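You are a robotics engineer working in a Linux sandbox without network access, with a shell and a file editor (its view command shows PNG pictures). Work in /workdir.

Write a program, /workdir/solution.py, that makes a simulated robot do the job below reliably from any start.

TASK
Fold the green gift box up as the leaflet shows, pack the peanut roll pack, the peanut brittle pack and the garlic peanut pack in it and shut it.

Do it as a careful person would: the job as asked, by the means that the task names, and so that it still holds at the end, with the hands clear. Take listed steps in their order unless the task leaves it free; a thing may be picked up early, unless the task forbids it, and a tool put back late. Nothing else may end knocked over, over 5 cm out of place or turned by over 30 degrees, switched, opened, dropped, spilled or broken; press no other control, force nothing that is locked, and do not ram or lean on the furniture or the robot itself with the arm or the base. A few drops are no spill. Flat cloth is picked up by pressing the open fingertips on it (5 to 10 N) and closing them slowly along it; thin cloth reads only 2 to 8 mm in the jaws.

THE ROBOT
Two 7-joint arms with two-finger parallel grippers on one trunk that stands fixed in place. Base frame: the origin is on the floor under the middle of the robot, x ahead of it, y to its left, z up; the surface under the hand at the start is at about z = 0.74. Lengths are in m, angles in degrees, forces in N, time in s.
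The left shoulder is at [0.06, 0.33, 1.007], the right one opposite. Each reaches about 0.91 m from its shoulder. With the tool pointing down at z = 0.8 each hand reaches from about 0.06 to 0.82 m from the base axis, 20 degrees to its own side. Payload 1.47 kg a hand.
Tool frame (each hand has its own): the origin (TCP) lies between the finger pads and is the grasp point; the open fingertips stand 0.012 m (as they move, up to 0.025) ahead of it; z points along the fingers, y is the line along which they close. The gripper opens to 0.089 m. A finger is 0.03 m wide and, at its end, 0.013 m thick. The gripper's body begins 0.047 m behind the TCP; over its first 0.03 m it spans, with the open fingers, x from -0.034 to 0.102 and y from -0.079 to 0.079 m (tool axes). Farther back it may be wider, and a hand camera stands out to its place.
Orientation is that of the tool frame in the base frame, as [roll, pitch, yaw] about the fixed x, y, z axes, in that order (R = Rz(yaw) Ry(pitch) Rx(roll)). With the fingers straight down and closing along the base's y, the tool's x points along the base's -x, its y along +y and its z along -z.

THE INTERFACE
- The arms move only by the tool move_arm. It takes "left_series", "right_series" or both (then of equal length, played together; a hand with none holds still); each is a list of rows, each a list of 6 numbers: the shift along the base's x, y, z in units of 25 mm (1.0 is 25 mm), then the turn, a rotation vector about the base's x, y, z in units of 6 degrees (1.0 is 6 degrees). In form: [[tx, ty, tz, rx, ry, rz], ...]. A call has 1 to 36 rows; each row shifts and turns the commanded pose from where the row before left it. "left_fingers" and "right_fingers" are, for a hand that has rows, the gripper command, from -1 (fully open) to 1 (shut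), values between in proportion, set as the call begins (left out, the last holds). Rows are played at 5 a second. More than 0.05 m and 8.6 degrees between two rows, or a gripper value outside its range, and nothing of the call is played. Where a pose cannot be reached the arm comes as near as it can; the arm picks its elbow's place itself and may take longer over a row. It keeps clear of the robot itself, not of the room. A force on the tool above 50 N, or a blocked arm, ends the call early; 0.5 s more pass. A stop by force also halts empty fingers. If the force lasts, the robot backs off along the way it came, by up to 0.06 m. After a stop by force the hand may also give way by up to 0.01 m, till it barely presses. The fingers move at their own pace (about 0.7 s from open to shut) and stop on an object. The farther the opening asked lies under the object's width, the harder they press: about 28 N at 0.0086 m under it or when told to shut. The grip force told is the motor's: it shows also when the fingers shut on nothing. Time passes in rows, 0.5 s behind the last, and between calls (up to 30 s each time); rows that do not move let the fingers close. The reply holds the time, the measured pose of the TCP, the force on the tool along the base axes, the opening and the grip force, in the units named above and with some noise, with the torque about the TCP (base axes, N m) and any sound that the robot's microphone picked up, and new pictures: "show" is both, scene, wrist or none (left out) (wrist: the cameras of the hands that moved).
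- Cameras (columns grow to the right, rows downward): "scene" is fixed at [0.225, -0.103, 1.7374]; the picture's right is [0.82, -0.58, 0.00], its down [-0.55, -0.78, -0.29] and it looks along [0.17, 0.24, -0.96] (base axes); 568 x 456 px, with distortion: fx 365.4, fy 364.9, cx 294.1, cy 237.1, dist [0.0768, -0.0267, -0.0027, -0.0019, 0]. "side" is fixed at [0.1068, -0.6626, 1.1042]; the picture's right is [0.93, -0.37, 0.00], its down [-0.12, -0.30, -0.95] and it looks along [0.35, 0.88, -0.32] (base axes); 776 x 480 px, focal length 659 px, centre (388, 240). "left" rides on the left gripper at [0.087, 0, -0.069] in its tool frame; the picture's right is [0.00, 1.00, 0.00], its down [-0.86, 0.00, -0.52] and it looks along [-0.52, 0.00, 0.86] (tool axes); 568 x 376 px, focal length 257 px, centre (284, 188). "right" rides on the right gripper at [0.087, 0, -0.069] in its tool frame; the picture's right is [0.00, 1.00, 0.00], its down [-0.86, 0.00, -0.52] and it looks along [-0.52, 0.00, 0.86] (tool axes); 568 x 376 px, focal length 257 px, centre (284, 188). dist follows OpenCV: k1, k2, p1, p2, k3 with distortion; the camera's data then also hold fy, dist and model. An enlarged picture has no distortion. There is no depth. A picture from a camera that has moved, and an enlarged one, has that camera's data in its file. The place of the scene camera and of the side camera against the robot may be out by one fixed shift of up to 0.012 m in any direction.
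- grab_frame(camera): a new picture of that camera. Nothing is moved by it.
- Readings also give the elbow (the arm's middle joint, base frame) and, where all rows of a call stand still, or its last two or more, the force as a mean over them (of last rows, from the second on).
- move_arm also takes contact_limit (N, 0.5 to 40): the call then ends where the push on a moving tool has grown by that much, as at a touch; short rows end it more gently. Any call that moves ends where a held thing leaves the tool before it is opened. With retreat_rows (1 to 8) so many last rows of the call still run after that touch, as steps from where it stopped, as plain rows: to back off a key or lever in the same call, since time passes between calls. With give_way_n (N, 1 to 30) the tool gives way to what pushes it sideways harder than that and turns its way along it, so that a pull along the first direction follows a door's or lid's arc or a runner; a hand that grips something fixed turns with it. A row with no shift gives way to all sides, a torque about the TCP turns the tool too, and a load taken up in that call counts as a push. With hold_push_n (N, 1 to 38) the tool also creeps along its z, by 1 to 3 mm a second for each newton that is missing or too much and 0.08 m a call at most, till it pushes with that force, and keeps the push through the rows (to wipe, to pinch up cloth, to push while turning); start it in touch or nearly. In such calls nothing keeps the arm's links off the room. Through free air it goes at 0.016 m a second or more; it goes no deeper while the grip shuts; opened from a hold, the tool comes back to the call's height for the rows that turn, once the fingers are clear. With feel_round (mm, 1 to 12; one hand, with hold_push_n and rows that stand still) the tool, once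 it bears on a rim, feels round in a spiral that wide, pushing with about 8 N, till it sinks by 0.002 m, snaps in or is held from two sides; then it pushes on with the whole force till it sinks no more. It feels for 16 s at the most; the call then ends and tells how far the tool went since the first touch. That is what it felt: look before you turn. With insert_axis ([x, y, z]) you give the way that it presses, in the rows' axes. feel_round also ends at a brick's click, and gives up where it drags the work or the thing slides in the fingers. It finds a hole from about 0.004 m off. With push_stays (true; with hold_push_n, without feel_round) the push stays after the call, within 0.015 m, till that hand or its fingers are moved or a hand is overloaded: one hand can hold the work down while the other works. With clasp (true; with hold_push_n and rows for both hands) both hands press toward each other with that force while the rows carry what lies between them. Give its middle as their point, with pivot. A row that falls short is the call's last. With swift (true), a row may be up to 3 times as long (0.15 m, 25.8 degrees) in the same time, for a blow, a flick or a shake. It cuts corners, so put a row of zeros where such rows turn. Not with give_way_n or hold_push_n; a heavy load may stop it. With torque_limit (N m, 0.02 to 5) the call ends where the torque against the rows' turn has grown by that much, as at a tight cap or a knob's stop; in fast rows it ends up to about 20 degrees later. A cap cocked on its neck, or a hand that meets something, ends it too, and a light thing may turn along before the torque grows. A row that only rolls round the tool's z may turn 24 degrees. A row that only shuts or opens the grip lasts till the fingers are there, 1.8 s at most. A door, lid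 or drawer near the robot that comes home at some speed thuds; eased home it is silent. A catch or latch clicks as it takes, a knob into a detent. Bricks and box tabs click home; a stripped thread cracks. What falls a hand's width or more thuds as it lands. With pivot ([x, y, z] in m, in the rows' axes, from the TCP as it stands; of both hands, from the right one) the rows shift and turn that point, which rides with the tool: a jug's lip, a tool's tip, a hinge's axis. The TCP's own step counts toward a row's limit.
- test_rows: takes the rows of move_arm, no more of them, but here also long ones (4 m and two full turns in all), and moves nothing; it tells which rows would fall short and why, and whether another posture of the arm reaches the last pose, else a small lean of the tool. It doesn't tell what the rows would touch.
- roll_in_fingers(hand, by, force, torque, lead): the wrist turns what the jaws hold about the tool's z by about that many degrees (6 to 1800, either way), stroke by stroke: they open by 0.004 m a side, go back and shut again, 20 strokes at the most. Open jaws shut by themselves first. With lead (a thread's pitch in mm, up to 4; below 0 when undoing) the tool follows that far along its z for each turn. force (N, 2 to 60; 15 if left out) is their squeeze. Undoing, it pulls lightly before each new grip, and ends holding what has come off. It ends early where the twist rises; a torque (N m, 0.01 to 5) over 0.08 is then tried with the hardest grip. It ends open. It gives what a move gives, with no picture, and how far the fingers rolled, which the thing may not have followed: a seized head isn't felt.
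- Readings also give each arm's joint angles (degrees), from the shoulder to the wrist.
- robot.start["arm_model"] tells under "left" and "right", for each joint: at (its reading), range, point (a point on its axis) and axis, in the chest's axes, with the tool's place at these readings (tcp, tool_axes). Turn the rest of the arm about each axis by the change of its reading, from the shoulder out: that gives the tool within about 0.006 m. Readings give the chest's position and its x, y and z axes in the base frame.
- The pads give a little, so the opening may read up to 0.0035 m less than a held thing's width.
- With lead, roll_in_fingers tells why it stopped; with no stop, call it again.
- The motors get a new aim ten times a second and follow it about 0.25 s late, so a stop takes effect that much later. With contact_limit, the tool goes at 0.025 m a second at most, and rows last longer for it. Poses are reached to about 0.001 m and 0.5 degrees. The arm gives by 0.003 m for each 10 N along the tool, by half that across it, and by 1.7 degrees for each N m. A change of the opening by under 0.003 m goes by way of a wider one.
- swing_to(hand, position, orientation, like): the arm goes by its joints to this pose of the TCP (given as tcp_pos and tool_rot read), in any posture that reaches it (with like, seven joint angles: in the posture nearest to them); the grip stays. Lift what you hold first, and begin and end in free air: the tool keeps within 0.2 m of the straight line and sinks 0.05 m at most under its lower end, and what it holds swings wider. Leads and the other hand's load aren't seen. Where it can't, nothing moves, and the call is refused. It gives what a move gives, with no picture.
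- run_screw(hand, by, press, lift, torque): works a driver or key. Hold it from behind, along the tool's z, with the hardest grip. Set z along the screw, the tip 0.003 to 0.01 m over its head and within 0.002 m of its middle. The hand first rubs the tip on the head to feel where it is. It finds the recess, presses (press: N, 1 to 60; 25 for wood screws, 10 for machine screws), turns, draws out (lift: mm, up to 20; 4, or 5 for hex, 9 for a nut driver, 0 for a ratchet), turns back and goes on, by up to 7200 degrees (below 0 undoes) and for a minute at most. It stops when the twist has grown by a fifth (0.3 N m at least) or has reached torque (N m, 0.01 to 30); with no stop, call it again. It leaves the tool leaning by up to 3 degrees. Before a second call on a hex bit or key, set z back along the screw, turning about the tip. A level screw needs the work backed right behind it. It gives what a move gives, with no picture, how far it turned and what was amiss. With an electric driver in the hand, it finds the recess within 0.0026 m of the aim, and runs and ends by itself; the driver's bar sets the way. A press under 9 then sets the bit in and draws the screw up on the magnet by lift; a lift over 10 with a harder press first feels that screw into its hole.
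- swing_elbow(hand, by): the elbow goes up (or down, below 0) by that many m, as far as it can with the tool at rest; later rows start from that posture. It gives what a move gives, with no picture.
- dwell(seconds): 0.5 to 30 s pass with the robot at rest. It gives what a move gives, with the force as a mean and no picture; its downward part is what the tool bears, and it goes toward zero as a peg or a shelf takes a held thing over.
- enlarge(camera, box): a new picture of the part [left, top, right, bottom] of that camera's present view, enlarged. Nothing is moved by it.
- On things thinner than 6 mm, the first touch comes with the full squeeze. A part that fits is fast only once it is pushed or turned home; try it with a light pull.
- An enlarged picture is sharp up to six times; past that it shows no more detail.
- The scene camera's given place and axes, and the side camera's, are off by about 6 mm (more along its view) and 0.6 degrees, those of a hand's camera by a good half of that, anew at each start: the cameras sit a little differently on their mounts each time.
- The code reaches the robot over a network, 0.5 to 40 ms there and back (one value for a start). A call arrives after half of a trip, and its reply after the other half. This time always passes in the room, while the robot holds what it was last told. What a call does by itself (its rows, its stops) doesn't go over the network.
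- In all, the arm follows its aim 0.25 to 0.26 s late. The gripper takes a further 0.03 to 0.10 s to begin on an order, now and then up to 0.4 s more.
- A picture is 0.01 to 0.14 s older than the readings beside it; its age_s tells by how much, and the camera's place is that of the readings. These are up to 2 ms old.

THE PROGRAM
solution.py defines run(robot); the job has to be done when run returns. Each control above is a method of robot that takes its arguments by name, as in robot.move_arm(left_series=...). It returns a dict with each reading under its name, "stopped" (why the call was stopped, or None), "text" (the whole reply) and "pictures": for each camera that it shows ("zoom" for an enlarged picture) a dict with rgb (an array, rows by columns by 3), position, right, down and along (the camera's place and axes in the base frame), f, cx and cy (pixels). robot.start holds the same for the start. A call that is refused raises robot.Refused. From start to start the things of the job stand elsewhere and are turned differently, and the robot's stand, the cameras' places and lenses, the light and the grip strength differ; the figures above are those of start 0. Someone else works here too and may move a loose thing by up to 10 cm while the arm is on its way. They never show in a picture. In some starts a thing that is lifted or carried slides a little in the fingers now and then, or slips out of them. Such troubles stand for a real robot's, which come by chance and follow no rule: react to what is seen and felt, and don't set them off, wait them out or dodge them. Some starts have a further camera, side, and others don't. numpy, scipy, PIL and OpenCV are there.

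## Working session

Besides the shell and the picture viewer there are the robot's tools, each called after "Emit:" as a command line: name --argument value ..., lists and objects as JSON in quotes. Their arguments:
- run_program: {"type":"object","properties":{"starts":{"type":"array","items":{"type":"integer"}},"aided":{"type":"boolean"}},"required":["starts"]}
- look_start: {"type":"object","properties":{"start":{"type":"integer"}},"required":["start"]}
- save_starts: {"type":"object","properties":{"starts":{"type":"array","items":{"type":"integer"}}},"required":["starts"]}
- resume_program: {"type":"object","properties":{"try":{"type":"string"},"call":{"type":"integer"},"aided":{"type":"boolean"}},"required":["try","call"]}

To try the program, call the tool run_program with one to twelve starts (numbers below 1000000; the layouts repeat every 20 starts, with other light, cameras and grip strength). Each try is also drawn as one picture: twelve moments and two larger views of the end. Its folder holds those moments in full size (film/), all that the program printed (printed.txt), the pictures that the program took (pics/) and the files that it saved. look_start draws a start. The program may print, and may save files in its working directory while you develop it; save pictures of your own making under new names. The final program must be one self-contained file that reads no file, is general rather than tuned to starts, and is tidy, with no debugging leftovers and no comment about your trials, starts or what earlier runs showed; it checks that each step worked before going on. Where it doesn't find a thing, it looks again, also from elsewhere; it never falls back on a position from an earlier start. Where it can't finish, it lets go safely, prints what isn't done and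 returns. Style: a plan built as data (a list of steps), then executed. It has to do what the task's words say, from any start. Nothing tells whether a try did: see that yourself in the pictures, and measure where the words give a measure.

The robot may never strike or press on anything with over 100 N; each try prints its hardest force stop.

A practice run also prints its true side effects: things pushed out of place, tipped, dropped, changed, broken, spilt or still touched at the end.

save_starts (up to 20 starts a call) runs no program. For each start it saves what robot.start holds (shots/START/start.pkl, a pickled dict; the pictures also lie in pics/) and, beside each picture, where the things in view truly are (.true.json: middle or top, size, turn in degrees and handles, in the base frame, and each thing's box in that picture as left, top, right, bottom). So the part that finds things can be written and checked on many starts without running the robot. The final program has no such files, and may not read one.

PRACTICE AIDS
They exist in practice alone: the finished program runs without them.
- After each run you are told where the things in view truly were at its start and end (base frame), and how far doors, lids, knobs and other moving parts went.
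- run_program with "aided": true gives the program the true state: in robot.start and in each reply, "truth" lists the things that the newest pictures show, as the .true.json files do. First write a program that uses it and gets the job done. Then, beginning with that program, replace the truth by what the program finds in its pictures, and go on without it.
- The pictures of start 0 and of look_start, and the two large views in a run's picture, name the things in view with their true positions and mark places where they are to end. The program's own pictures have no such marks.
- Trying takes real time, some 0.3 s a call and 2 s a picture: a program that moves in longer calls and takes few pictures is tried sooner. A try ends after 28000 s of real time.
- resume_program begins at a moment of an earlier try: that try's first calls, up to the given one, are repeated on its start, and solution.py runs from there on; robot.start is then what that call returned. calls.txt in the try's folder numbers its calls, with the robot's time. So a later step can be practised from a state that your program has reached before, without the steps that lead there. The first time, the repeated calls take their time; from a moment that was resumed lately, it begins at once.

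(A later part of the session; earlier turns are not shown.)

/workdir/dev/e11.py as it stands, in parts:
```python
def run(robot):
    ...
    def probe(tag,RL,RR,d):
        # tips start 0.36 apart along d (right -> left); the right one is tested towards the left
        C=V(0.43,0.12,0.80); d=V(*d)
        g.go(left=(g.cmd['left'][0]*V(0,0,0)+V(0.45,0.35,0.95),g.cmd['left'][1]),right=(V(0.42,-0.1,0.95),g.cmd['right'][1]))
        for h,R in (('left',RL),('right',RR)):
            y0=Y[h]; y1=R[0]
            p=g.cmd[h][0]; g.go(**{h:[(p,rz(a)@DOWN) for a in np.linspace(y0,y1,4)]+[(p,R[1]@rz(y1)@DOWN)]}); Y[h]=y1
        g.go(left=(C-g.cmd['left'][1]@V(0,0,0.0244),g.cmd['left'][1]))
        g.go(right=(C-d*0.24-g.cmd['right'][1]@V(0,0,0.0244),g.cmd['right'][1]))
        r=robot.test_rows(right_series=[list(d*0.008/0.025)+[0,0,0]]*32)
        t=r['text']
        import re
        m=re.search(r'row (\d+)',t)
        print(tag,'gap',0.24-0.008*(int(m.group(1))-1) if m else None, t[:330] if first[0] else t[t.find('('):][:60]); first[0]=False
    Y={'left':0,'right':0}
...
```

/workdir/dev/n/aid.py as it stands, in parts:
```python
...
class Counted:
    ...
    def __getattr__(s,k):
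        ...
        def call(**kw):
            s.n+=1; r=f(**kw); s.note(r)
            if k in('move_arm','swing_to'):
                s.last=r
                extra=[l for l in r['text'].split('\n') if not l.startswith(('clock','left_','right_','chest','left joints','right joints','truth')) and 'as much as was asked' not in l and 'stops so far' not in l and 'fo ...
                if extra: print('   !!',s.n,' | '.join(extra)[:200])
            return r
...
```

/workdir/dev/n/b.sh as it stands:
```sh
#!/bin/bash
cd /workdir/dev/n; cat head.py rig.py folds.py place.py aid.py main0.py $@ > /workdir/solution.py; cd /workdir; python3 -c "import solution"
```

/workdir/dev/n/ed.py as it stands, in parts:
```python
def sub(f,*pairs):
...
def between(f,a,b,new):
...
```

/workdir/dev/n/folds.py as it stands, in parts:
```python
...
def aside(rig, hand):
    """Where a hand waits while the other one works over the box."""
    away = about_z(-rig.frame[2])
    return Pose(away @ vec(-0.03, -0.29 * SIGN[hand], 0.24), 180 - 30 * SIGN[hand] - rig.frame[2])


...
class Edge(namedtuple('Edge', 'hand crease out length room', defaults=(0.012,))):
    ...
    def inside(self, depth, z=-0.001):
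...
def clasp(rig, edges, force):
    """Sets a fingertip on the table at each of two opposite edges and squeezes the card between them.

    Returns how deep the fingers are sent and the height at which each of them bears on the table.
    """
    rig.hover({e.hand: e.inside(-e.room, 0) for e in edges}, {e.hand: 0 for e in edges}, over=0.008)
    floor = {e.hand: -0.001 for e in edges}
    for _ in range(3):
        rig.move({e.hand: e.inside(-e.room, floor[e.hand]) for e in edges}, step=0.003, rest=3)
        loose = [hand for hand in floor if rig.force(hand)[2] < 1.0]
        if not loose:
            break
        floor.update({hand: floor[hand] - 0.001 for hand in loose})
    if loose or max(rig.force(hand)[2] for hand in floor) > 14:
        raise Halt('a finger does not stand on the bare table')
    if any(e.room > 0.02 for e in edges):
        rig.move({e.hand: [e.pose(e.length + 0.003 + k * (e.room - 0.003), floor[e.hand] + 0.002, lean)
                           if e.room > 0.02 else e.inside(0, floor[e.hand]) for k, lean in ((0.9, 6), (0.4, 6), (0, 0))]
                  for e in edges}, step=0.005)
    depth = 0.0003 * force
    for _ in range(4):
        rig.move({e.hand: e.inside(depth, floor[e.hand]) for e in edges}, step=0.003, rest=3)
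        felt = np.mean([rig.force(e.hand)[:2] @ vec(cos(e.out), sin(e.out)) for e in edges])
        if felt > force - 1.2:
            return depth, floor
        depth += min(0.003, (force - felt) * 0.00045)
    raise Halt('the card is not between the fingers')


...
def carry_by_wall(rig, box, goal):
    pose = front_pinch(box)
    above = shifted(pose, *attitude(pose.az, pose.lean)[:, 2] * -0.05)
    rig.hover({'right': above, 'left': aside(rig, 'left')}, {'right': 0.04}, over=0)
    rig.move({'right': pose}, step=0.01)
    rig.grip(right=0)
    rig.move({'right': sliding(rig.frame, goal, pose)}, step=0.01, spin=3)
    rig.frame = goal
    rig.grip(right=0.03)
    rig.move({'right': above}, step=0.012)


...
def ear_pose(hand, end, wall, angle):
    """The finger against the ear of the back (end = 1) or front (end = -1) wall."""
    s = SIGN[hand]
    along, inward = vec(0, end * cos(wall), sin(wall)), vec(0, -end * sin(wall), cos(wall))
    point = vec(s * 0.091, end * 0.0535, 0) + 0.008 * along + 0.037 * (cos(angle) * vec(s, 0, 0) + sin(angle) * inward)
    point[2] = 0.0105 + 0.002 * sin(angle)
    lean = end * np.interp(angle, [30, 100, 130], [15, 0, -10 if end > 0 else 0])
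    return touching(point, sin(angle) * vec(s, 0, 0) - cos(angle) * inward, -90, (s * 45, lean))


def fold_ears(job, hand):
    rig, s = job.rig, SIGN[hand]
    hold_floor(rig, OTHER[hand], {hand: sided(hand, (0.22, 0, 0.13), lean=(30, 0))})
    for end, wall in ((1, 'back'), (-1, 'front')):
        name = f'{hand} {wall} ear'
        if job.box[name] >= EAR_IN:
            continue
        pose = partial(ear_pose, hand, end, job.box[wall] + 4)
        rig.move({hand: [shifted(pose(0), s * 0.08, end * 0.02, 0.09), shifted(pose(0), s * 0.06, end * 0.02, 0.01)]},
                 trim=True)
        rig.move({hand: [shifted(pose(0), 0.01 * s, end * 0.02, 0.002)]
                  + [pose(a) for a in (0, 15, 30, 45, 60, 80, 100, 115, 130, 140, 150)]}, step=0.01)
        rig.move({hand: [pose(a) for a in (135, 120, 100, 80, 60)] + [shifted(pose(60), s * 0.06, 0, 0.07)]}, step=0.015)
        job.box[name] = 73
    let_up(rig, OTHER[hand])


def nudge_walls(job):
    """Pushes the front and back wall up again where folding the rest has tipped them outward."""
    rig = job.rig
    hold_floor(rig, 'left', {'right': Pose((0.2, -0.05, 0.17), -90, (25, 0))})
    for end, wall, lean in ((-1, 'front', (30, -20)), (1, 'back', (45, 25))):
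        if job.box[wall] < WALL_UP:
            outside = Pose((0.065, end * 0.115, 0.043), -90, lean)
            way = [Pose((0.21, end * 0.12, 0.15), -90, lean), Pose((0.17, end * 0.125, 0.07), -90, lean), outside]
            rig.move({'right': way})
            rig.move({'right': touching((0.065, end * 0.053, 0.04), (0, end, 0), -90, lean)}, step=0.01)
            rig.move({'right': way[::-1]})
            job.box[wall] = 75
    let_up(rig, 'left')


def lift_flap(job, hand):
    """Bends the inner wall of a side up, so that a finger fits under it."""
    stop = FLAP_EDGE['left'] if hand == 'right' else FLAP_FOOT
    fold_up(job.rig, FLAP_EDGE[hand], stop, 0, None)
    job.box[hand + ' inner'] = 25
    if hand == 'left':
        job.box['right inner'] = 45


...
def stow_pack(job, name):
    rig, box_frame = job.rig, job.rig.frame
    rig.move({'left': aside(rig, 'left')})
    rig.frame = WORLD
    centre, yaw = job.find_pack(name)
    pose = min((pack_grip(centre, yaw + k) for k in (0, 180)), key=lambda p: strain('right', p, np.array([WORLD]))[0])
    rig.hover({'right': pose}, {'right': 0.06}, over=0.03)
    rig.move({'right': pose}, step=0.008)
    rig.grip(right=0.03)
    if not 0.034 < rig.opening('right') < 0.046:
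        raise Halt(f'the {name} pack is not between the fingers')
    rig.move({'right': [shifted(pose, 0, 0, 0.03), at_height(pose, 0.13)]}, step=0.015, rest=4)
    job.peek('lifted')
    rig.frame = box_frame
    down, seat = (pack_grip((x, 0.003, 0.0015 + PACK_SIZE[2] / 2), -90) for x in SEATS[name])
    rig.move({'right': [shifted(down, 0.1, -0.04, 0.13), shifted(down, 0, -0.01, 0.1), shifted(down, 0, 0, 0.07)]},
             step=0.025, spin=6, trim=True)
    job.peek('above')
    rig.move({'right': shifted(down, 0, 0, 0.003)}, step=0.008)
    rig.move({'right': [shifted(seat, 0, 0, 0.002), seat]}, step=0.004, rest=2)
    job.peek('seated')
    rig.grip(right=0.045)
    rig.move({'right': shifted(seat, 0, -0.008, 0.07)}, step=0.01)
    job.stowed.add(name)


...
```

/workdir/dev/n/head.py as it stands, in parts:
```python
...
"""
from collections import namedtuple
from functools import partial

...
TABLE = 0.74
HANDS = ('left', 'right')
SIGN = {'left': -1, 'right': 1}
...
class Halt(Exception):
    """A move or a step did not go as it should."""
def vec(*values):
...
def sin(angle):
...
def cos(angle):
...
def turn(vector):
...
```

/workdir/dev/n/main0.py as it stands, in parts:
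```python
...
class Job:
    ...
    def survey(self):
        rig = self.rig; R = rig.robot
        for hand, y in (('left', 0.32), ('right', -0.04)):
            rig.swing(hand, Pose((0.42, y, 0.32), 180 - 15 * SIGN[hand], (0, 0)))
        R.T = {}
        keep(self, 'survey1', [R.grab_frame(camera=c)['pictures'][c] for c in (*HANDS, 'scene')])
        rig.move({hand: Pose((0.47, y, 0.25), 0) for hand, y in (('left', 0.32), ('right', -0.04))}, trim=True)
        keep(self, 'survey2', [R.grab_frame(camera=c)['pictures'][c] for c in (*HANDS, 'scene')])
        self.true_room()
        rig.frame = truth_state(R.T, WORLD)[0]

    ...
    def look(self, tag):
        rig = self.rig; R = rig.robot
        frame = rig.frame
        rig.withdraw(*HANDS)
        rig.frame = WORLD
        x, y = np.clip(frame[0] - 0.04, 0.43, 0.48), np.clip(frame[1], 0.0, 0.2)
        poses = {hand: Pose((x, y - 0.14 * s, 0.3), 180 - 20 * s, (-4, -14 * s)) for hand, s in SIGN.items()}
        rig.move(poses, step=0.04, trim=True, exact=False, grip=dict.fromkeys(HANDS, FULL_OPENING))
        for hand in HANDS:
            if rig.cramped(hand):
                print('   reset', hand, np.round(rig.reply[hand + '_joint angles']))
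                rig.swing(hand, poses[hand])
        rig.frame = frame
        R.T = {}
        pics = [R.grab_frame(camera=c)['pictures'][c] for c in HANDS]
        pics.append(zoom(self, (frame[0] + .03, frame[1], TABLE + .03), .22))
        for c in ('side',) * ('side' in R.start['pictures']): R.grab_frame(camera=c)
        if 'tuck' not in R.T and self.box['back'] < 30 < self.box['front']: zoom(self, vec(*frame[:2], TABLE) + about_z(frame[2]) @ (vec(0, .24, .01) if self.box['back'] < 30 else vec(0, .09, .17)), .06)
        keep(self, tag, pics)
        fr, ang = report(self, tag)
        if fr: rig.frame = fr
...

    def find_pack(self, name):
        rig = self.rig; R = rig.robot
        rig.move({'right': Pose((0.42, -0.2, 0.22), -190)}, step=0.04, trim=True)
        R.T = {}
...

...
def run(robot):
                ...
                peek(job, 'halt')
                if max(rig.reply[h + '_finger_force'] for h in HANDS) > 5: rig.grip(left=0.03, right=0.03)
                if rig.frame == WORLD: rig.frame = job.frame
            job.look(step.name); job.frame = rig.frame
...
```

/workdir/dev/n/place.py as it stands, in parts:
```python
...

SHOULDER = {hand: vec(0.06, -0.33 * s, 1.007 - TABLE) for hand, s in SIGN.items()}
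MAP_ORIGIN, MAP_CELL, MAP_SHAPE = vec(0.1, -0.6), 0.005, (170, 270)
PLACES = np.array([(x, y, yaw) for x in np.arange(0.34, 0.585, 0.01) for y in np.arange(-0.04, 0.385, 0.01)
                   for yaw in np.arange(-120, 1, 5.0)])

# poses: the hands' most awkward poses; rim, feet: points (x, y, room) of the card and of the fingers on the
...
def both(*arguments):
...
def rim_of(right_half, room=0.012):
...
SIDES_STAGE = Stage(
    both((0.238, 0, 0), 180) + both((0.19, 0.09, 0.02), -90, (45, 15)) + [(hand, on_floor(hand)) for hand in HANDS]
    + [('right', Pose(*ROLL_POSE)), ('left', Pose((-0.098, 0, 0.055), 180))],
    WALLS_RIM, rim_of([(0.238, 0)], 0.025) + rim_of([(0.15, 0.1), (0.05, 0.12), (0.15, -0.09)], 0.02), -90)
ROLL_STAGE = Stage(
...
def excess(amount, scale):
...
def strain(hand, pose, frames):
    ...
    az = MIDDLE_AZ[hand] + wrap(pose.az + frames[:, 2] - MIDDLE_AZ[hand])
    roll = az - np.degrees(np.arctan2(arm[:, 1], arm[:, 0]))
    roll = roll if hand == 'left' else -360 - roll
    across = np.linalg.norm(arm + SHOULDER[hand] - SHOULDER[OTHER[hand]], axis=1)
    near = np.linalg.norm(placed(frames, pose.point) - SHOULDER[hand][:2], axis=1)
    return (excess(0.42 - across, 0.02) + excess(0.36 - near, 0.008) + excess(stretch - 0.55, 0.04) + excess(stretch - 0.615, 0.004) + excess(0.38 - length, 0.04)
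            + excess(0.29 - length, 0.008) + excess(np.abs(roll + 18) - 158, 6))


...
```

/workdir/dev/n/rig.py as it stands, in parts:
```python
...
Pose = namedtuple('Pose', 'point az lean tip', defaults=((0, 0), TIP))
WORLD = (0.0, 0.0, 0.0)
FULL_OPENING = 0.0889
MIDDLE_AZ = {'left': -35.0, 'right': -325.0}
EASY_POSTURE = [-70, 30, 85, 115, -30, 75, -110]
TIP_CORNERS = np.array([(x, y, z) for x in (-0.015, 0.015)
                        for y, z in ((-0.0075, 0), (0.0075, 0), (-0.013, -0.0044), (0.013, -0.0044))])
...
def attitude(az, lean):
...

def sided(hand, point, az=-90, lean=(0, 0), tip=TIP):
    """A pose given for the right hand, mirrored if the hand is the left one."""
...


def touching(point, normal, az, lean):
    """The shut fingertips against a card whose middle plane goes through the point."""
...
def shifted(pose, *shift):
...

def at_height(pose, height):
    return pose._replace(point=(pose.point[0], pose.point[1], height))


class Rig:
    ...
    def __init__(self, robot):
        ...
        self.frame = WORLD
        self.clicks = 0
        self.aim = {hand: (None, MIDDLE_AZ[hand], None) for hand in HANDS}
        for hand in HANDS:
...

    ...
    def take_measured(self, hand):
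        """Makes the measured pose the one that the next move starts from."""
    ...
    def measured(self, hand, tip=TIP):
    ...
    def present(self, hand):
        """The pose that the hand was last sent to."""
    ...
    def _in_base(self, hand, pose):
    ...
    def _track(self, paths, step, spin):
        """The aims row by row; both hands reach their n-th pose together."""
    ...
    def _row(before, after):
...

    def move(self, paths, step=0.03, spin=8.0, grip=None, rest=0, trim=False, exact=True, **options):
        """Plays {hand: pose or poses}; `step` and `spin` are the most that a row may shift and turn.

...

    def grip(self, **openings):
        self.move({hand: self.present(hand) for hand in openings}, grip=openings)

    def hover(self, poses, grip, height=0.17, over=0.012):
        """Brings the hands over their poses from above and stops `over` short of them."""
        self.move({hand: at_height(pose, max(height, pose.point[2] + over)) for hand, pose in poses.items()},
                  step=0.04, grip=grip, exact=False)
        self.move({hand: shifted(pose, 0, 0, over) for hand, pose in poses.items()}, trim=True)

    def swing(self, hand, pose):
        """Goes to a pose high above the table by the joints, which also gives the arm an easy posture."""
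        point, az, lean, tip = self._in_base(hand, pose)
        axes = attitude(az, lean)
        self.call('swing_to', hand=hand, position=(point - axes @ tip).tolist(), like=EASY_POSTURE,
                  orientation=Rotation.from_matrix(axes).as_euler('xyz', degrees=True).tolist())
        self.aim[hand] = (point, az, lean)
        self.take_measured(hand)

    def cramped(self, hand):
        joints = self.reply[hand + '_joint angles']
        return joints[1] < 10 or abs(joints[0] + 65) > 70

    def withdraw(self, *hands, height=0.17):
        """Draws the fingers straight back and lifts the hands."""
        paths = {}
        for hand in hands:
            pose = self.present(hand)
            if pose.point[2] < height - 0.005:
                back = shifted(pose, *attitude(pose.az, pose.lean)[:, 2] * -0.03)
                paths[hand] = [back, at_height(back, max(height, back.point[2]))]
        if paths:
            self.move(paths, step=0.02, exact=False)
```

View /workdir/v/m.png

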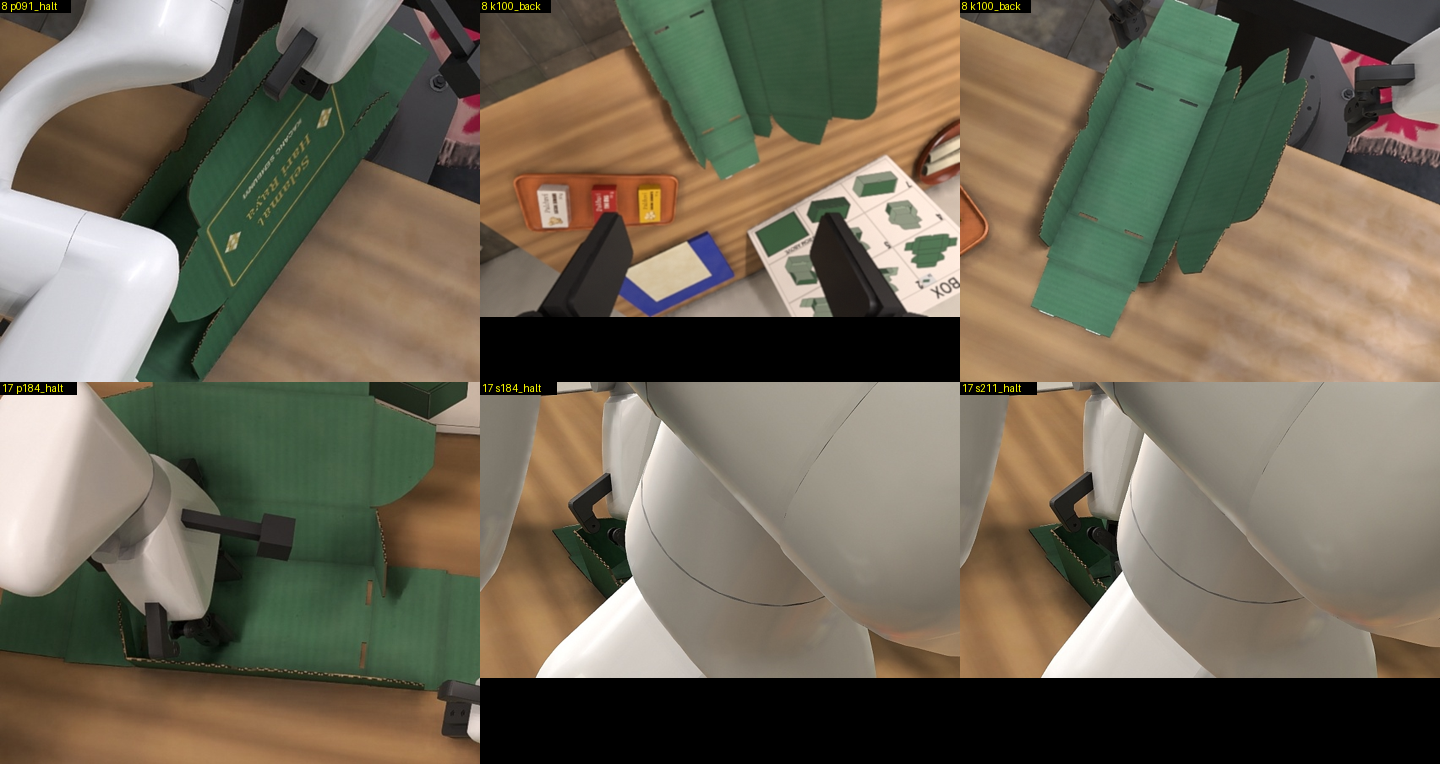

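```bash
cd /workdir/dev/n; python3 - <<'E'
from ed import *
between('rig.py',"    def move(self, paths,","    def grip(self",'''    def _play(self, track, grip, **options):
        """One call along the aims; returns how many rows were done and, if not all, why."""
        count = len(next(iter(track.values()))) - 1
        series = {hand + '_series': [self._row(aims[i], aims[i + 1]) for i in range(count)]
                  for hand, aims in track.items()}
        fingers = {hand + '_fingers': float(np.clip(1 - 2 * opening / FULL_OPENING, -1, 1))
                   for hand, opening in grip.items()}
        reply = self.call('move_arm', **series, **fingers, **options)
        self.openings.update(grip)
        trouble = reply['stopped'] or (SHORT if 'out of reach' in reply['text'] else None)
        rows = [int(row) for row in re.findall(r'(?:in|can:) row (\\d+)', reply['text'])]
        done = min(rows + [count]) - 1 if trouble else count
        for hand, aims in track.items():
            self.aim[hand] = aims[done]
            if trouble:
                self.take_measured(hand)
        return done, trouble

    def move(self, paths, step=0.03, spin=8.0, grip=None, rest=0, trim=False, exact=True, **options):
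        """Plays {hand: pose or poses}; `step` and `spin` are the most that a row may shift and turn.

        `rest` still rows at the end give a mean force, and `trim` takes out the arm's error in free air.
        Returns whether a contact limit ended the move.
        """
        paths = {hand: [path] if isinstance(path, Pose) else list(path) for hand, path in paths.items()}
        track, legs = self._track(paths, step, spin)
        for _ in range(max(rest, 2 * trim)):
            legs.append(legs[-1])
            for aims in track.values():
                aims.append(aims[-1])
        for first in range(0, len(legs), 36):
            part, before = {hand: aims[first:first + 37] for hand, aims in track.items()}, dict(self.openings)
            done, trouble = self._play(part, grip or {}, **options)
            self.trail.append(({hand: aims[:done + 1] for hand, aims in part.items()}, before))
            if not trouble:
                continue
            if 'left the tool' in trouble:
                remaining = {hand: path[min(legs[first + done], len(path) - 1):] for hand, path in paths.items()}
                return self.move(remaining, step, spin, None, rest, trim, exact, **options)
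            if trouble != SHORT and 'contact_limit' in options:
                return True
            if trouble != SHORT or exact:
                raise Halt(trouble)
            return False
        if trim:
            for hand in paths:
                self.take_measured(hand)
        return False

    def retrace(self):
        """Backs out of a step the way the hands came, opening them wherever they had closed."""
        while self.trail:
            track, openings = self.trail.pop()
            grip = {hand: openings[hand] for hand in track if openings[hand] > self.openings[hand]}
            _, trouble = self._play({hand: ([self.aim[hand]] + aims[::-1])[:37] for hand, aims in track.items()}, grip)
            if trouble and 'left the tool' not in trouble:
                self.trail.clear()

''')
between('rig.py',"    def hover(self","    def withdraw(",'''    def hover(self, poses, grip, height=0.17, over=0.012):
        """Brings the hands over their poses from above and stops `over` short of them."""
        for hand, pose in poses.items():
            here = self.present(hand)
            if here.point[2] > HIGH - 0.02 and abs(self._in_base(hand, pose)[1] - self.aim[hand][1]) > 75:
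                self.swing(hand, Pose(here.point, pose.az))
        self.move({hand: at_height(pose, max(height, pose.point[2] + over)) for hand, pose in poses.items()},
                  step=0.04, grip=grip, exact=False)
        self.move({hand: shifted(pose, 0, 0, over) for hand, pose in poses.items()}, trim=True)

    def swing(self, hand, pose):
        """Goes to a pose high above the table by the joints, in a posture with the elbow up and outward."""
        point, az, lean, tip = self._in_base(hand, pose)
        axes = attitude(az, lean)
        roll = wrist_roll(hand, az, *(point - SHOULDER[hand])[:2])
        self.call('swing_to', hand=hand, position=(point - axes @ tip).tolist(),
                  like=EASY_POSTURE + [float(np.clip(roll + 28, -170, 170))],
                  orientation=Rotation.from_matrix(axes).as_euler('xyz', degrees=True).tolist())
        self.aim[hand] = (point, az, lean)
        self.take_measured(hand)
        self.trail.clear()

    def gather(self, poses):
        """Brings the open hands to poses high above the table, with both arms in an easy posture."""
        self.withdraw(*poses)
        paths = {}
        for hand, pose in poses.items():
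            here = self.present(hand)
            far = abs(self._in_base(hand, pose)[1] - self.aim[hand][1]) > 75
            paths[hand] = Pose(pose.point, here.az) if far else pose
        self.move(paths, step=0.04, exact=False, grip=dict.fromkeys(poses, FULL_OPENING))
        for hand, pose in poses.items():
            joints = self.reply[hand + '_joint angles']
            astray = np.linalg.norm(self.measured(hand) - pose.point) > 0.02
            if paths[hand] is not pose or astray or joints[1] < 10 or abs(joints[0] + 55) > 65:
                self.swing(hand, pose)
        self.trail.clear()

''')
sub('rig.py',("EASY_POSTURE = [-70, 30, 85, 115, -30, 75, -110]\n","SHOULDER = {hand: vec(0.06, -0.33 * s, 1.007 - TABLE) for hand, s in SIGN.items()}\nEASY_POSTURE = [-55, 35, 70, 115, -35, 65]\nHIGH = 0.28\nSHORT = 'a pose is out of reach'\n"),
("        self.clicks = 0\n","        self.clicks, self.trail = 0, []\n        self.openings = dict.fromkeys(HANDS, FULL_OPENING)\n"),
("def sided(",'''def wrist_roll(hand, az, ahead, left):
    """About what the last joint reads when the hand is that far ahead and to the left of its shoulder."""
    roll = az - np.degrees(np.arctan2(left, ahead))
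    return roll if hand == 'left' else -360 - roll


def sided('''))
sub('head.py',("from collections import namedtuple\n","import re\nfrom collections import namedtuple\n"))
sub('place.py',("SHOULDER = {hand: vec(0.06, -0.33 * s, 1.007 - TABLE) for hand, s in SIGN.items()}\n",""),
("""    roll = az - np.degrees(np.arctan2(arm[:, 1], arm[:, 0]))
    roll = roll if hand == 'left' else -360 - roll
""","""    roll = wrist_roll(hand, az, arm[:, 0], arm[:, 1])
"""),("excess(0.38 - length, 0.04)","excess(0.32 - stretch, 0.04)"),("excess(0.29 - length, 0.008)","excess(0.25 - stretch, 0.006)"),
("both((0.19, 0.09, 0.02), -90, (45, 15)) + [(hand","both((0.15, 0.1, 0.04), -90, (45, 15))\n    + both((0.14, -0.1, 0.03), -90, (30, -4)) + [(hand"),
("rim_of([(0.15, 0.1), (0.05, 0.12), (0.15, -0.09)], 0.02)","rim_of([(0.22, 0.08), (0.22, 0.13), (0.15, 0.1), (0.05, 0.12), (0.15, -0.09)], 0.02)"))
sub('folds.py',("vec(-0.03, -0.29 * SIGN[hand], 0.24)","vec(-0.03, -0.29 * SIGN[hand], HIGH)"),
("    for _ in range(3):\n        rig.move({e.hand: e.inside(-e.room, floor","    for _ in range(6):\n        rig.move({e.hand: e.inside(-e.room, floor"),
("""    lean = end * np.interp(angle, [30, 100, 130], [15, 0, -10 if end > 0 else 0])
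    return touching(point, sin(angle) * vec(s, 0, 0) - cos(angle) * inward, -90, (s * 45, lean))
""","""    lean = (s * 45, np.interp(angle, [30, 100, 130], [15, 0, -10])) if end > 0 else (s * 30, -4)
    return touching(point, sin(angle) * vec(s, 0, 0) - cos(angle) * inward, -90, lean)
"""),
("{hand: sided(hand, (0.22, 0, 0.13), lean=(30, 0))})","{hand: sided(hand, (0.2, 0.03, 0.13), lean=(30, 0))})"),
("""        rig.move({hand: [shifted(pose(0), s * 0.08, end * 0.02, 0.09), shifted(pose(0), s * 0.06, end * 0.02, 0.01)]},
                 trim=True)
        rig.move({hand: [shifted(pose(0), 0.01 * s, end * 0.02, 0.002)]
                  + [pose(a) for a in (0, 15, 30, 45, 60, 80, 100, 115, 130, 140, 150)]}, step=0.01)
        rig.move({hand: [pose(a) for a in (135, 120, 100, 80, 60)] + [shifted(pose(60), s * 0.06, 0, 0.07)]}, step=0.015)
""","""        outside = shifted(pose(0), s * 0.006, end * 0.022, 0.002)
        rig.move({hand: [backed(outside, 0.085), backed(outside, 0.03)]}, trim=True)
        rig.move({hand: [outside] + [pose(a) for a in (0, 15, 30, 45, 60, 80, 100, 115, 130, 140, 150)]}, step=0.01)
        rig.move({hand: [pose(a) for a in (135, 120, 100, 80, 60)] + [backed(pose(60), 0.09)]}, step=0.015)
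"""),
("shifted(pose, *attitude(pose.az, pose.lean)[:, 2] * -0.05)","backed(pose, 0.05)"))
between('folds.py',"def nudge_walls(job):","def lift_flap(","")
sub('rig.py',("def at_height(","""def backed(pose, distance):
    return shifted(pose, *attitude(pose.az, pose.lean)[:, 2] * -distance)


def at_height("""),("back = shifted(pose, *attitude(pose.az, pose.lean)[:, 2] * -0.03)","back = backed(pose, 0.03)"))
between('main0.py',"        rig.withdraw(*HANDS)\n","        R.T = {}\n        pics","""        rig.frame = WORLD
        x, y = np.clip(frame[0] - 0.04, 0.43, 0.48), np.clip(frame[1], 0.0, 0.2)
        rig.gather({hand: Pose((x, y - 0.14 * s, 0.3), 180 - 20 * s, (-4, -14 * s)) for hand, s in SIGN.items()})
        rig.frame = frame
""")
sub('main0.py',("                if max(rig.reply[h + '_finger_force'] for h in HANDS) > 5: rig.grip(left=0.03, right=0.03)\n","                rig.retrace()\n"),
("        rig.move({hand: Pose((0.47, y, 0.25), 0) for hand, y in (('left', 0.32), ('right', -0.04))}, trim=True)\n","        for hand, y in (('left', 0.32), ('right', -0.04)):\n            rig.swing(hand, Pose((0.47, y, HIGH), 0))\n"),
("        rig.move({'right': Pose((0.42, -0.2, 0.22), -190)}, step=0.04, trim=True)","        rig.move({'right': Pose((0.42, -0.2, HIGH), -195)}, step=0.04, trim=True)"))
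sub('aid.py',("if extra: print(","if extra and not (len(extra)==1 and 'left the tool' in extra[0]): print("))
E
./b.sh; cd /workdir; python3 dev/n/plantest.py 2>&1 | cut -c1-220 | sed 's/0\.\([0-9]\)/.\1/g; s/  */ /g' | sed 's/^[^|]*|[^|]*|//' | awk '{print NR-1, $0}'
```

```text
0  w(.53 .18 -90) c30/30 r0 | w(.54 .13 -75) c1/1 r0 | w(.52 .08 -85) c11/11 r3 4.1s
1  w(.52 .19 -90) c38/38 r3 | w(.49 .09 -80) c4/4 r0 | w(.48 .08 -75) c10/10 r0 3.5s
2  w(.50 .29 -85) w(.51 .27 -90) c82/82 r2 | w(.53 .14 -75) c3/3 r1 | w(.55 .14 -85) c22/21 r0 4.4s
3  w(.50 .10 -90) c18/18 r3 | w(.47 -.02 -95) c1/1 r0 | c5/3 r0 3.9s
4  w(.54 .06 -85) c6/6 r0 | c0/0 r0 | c4/1 r0 3.0s
5  w(.55 .08 -85) c6/6 r0 | c1/0 r0 | w(.53 .00 -90) c1/1 r0 3.2s
6  w(.54 .07 -90) c9/9 r3 | w(.53 .00 -90) c0/0 r0 | c1/1 r0 3.0s
7  w(.49 .29 -85) w(.49 .21 -95) c80/80 r5 | w(.46 .06 -90) c6/6 r1 | w(.45 .06 -80) c20/20 r5 4.0s
8  w(.54 .05 -90) c4/4 r0 | c1/0 r0 | w(.53 .00 -90) c1/1 r0 3.1s
9  w(.54 .08 -85) c6/6 r0 | c1/0 r0 | w(.53 .01 -90) c1/1 r0 3.7s
10  w(.52 .10 -90) c11/11 r0 | w(.50 .01 -85) c0/0 r0 | c2/2 r0 3.3s
11  w(.54 .05 -90) c4/4 r0 | c1/0 r0 | w(.53 .00 -90) c1/1 r0 3.4s
12  w(.51 .21 -85) c43/43 r1 | w(.50 .09 -80) c3/3 r0 | c11/9 r0 3.7s
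13  w(.52 .04 -90) c5/5 r0 | c1/0 r0 | w(.52 .00 -90) c1/1 r0 3.8s
14  w(.53 .21 -85) c38/38 r4 | w(.52 .12 -75) c3/3 r0 | w(.52 .12 -80) c17/17 r2 3.6s
15  w(.53 .04 -90) c4/4 r0 | c1/0 r0 | c4/1 r0 3.0s
16  w(.53 .04 -90) c4/4 r0 | c1/0 r0 | c4/1 r0 3.0s
17  w(.49 .31 -85) c111/108 r0 | w(.53 .19 -70) c4/4 r0 | w(.55 .17 -85) c40/40 r4 4.1s
18  w(.53 .18 -85) c22/22 r0 | w(.55 .07 -80) c0/0 r0 | w(.54 .06 -85) c4/4 r0 3.5s
19  w(.51 .27 -85) c80/80 r7 | w(.54 .17 -75) c3/3 r0 | w(.51 .17 -80) c40/40 r0 3.5s
```

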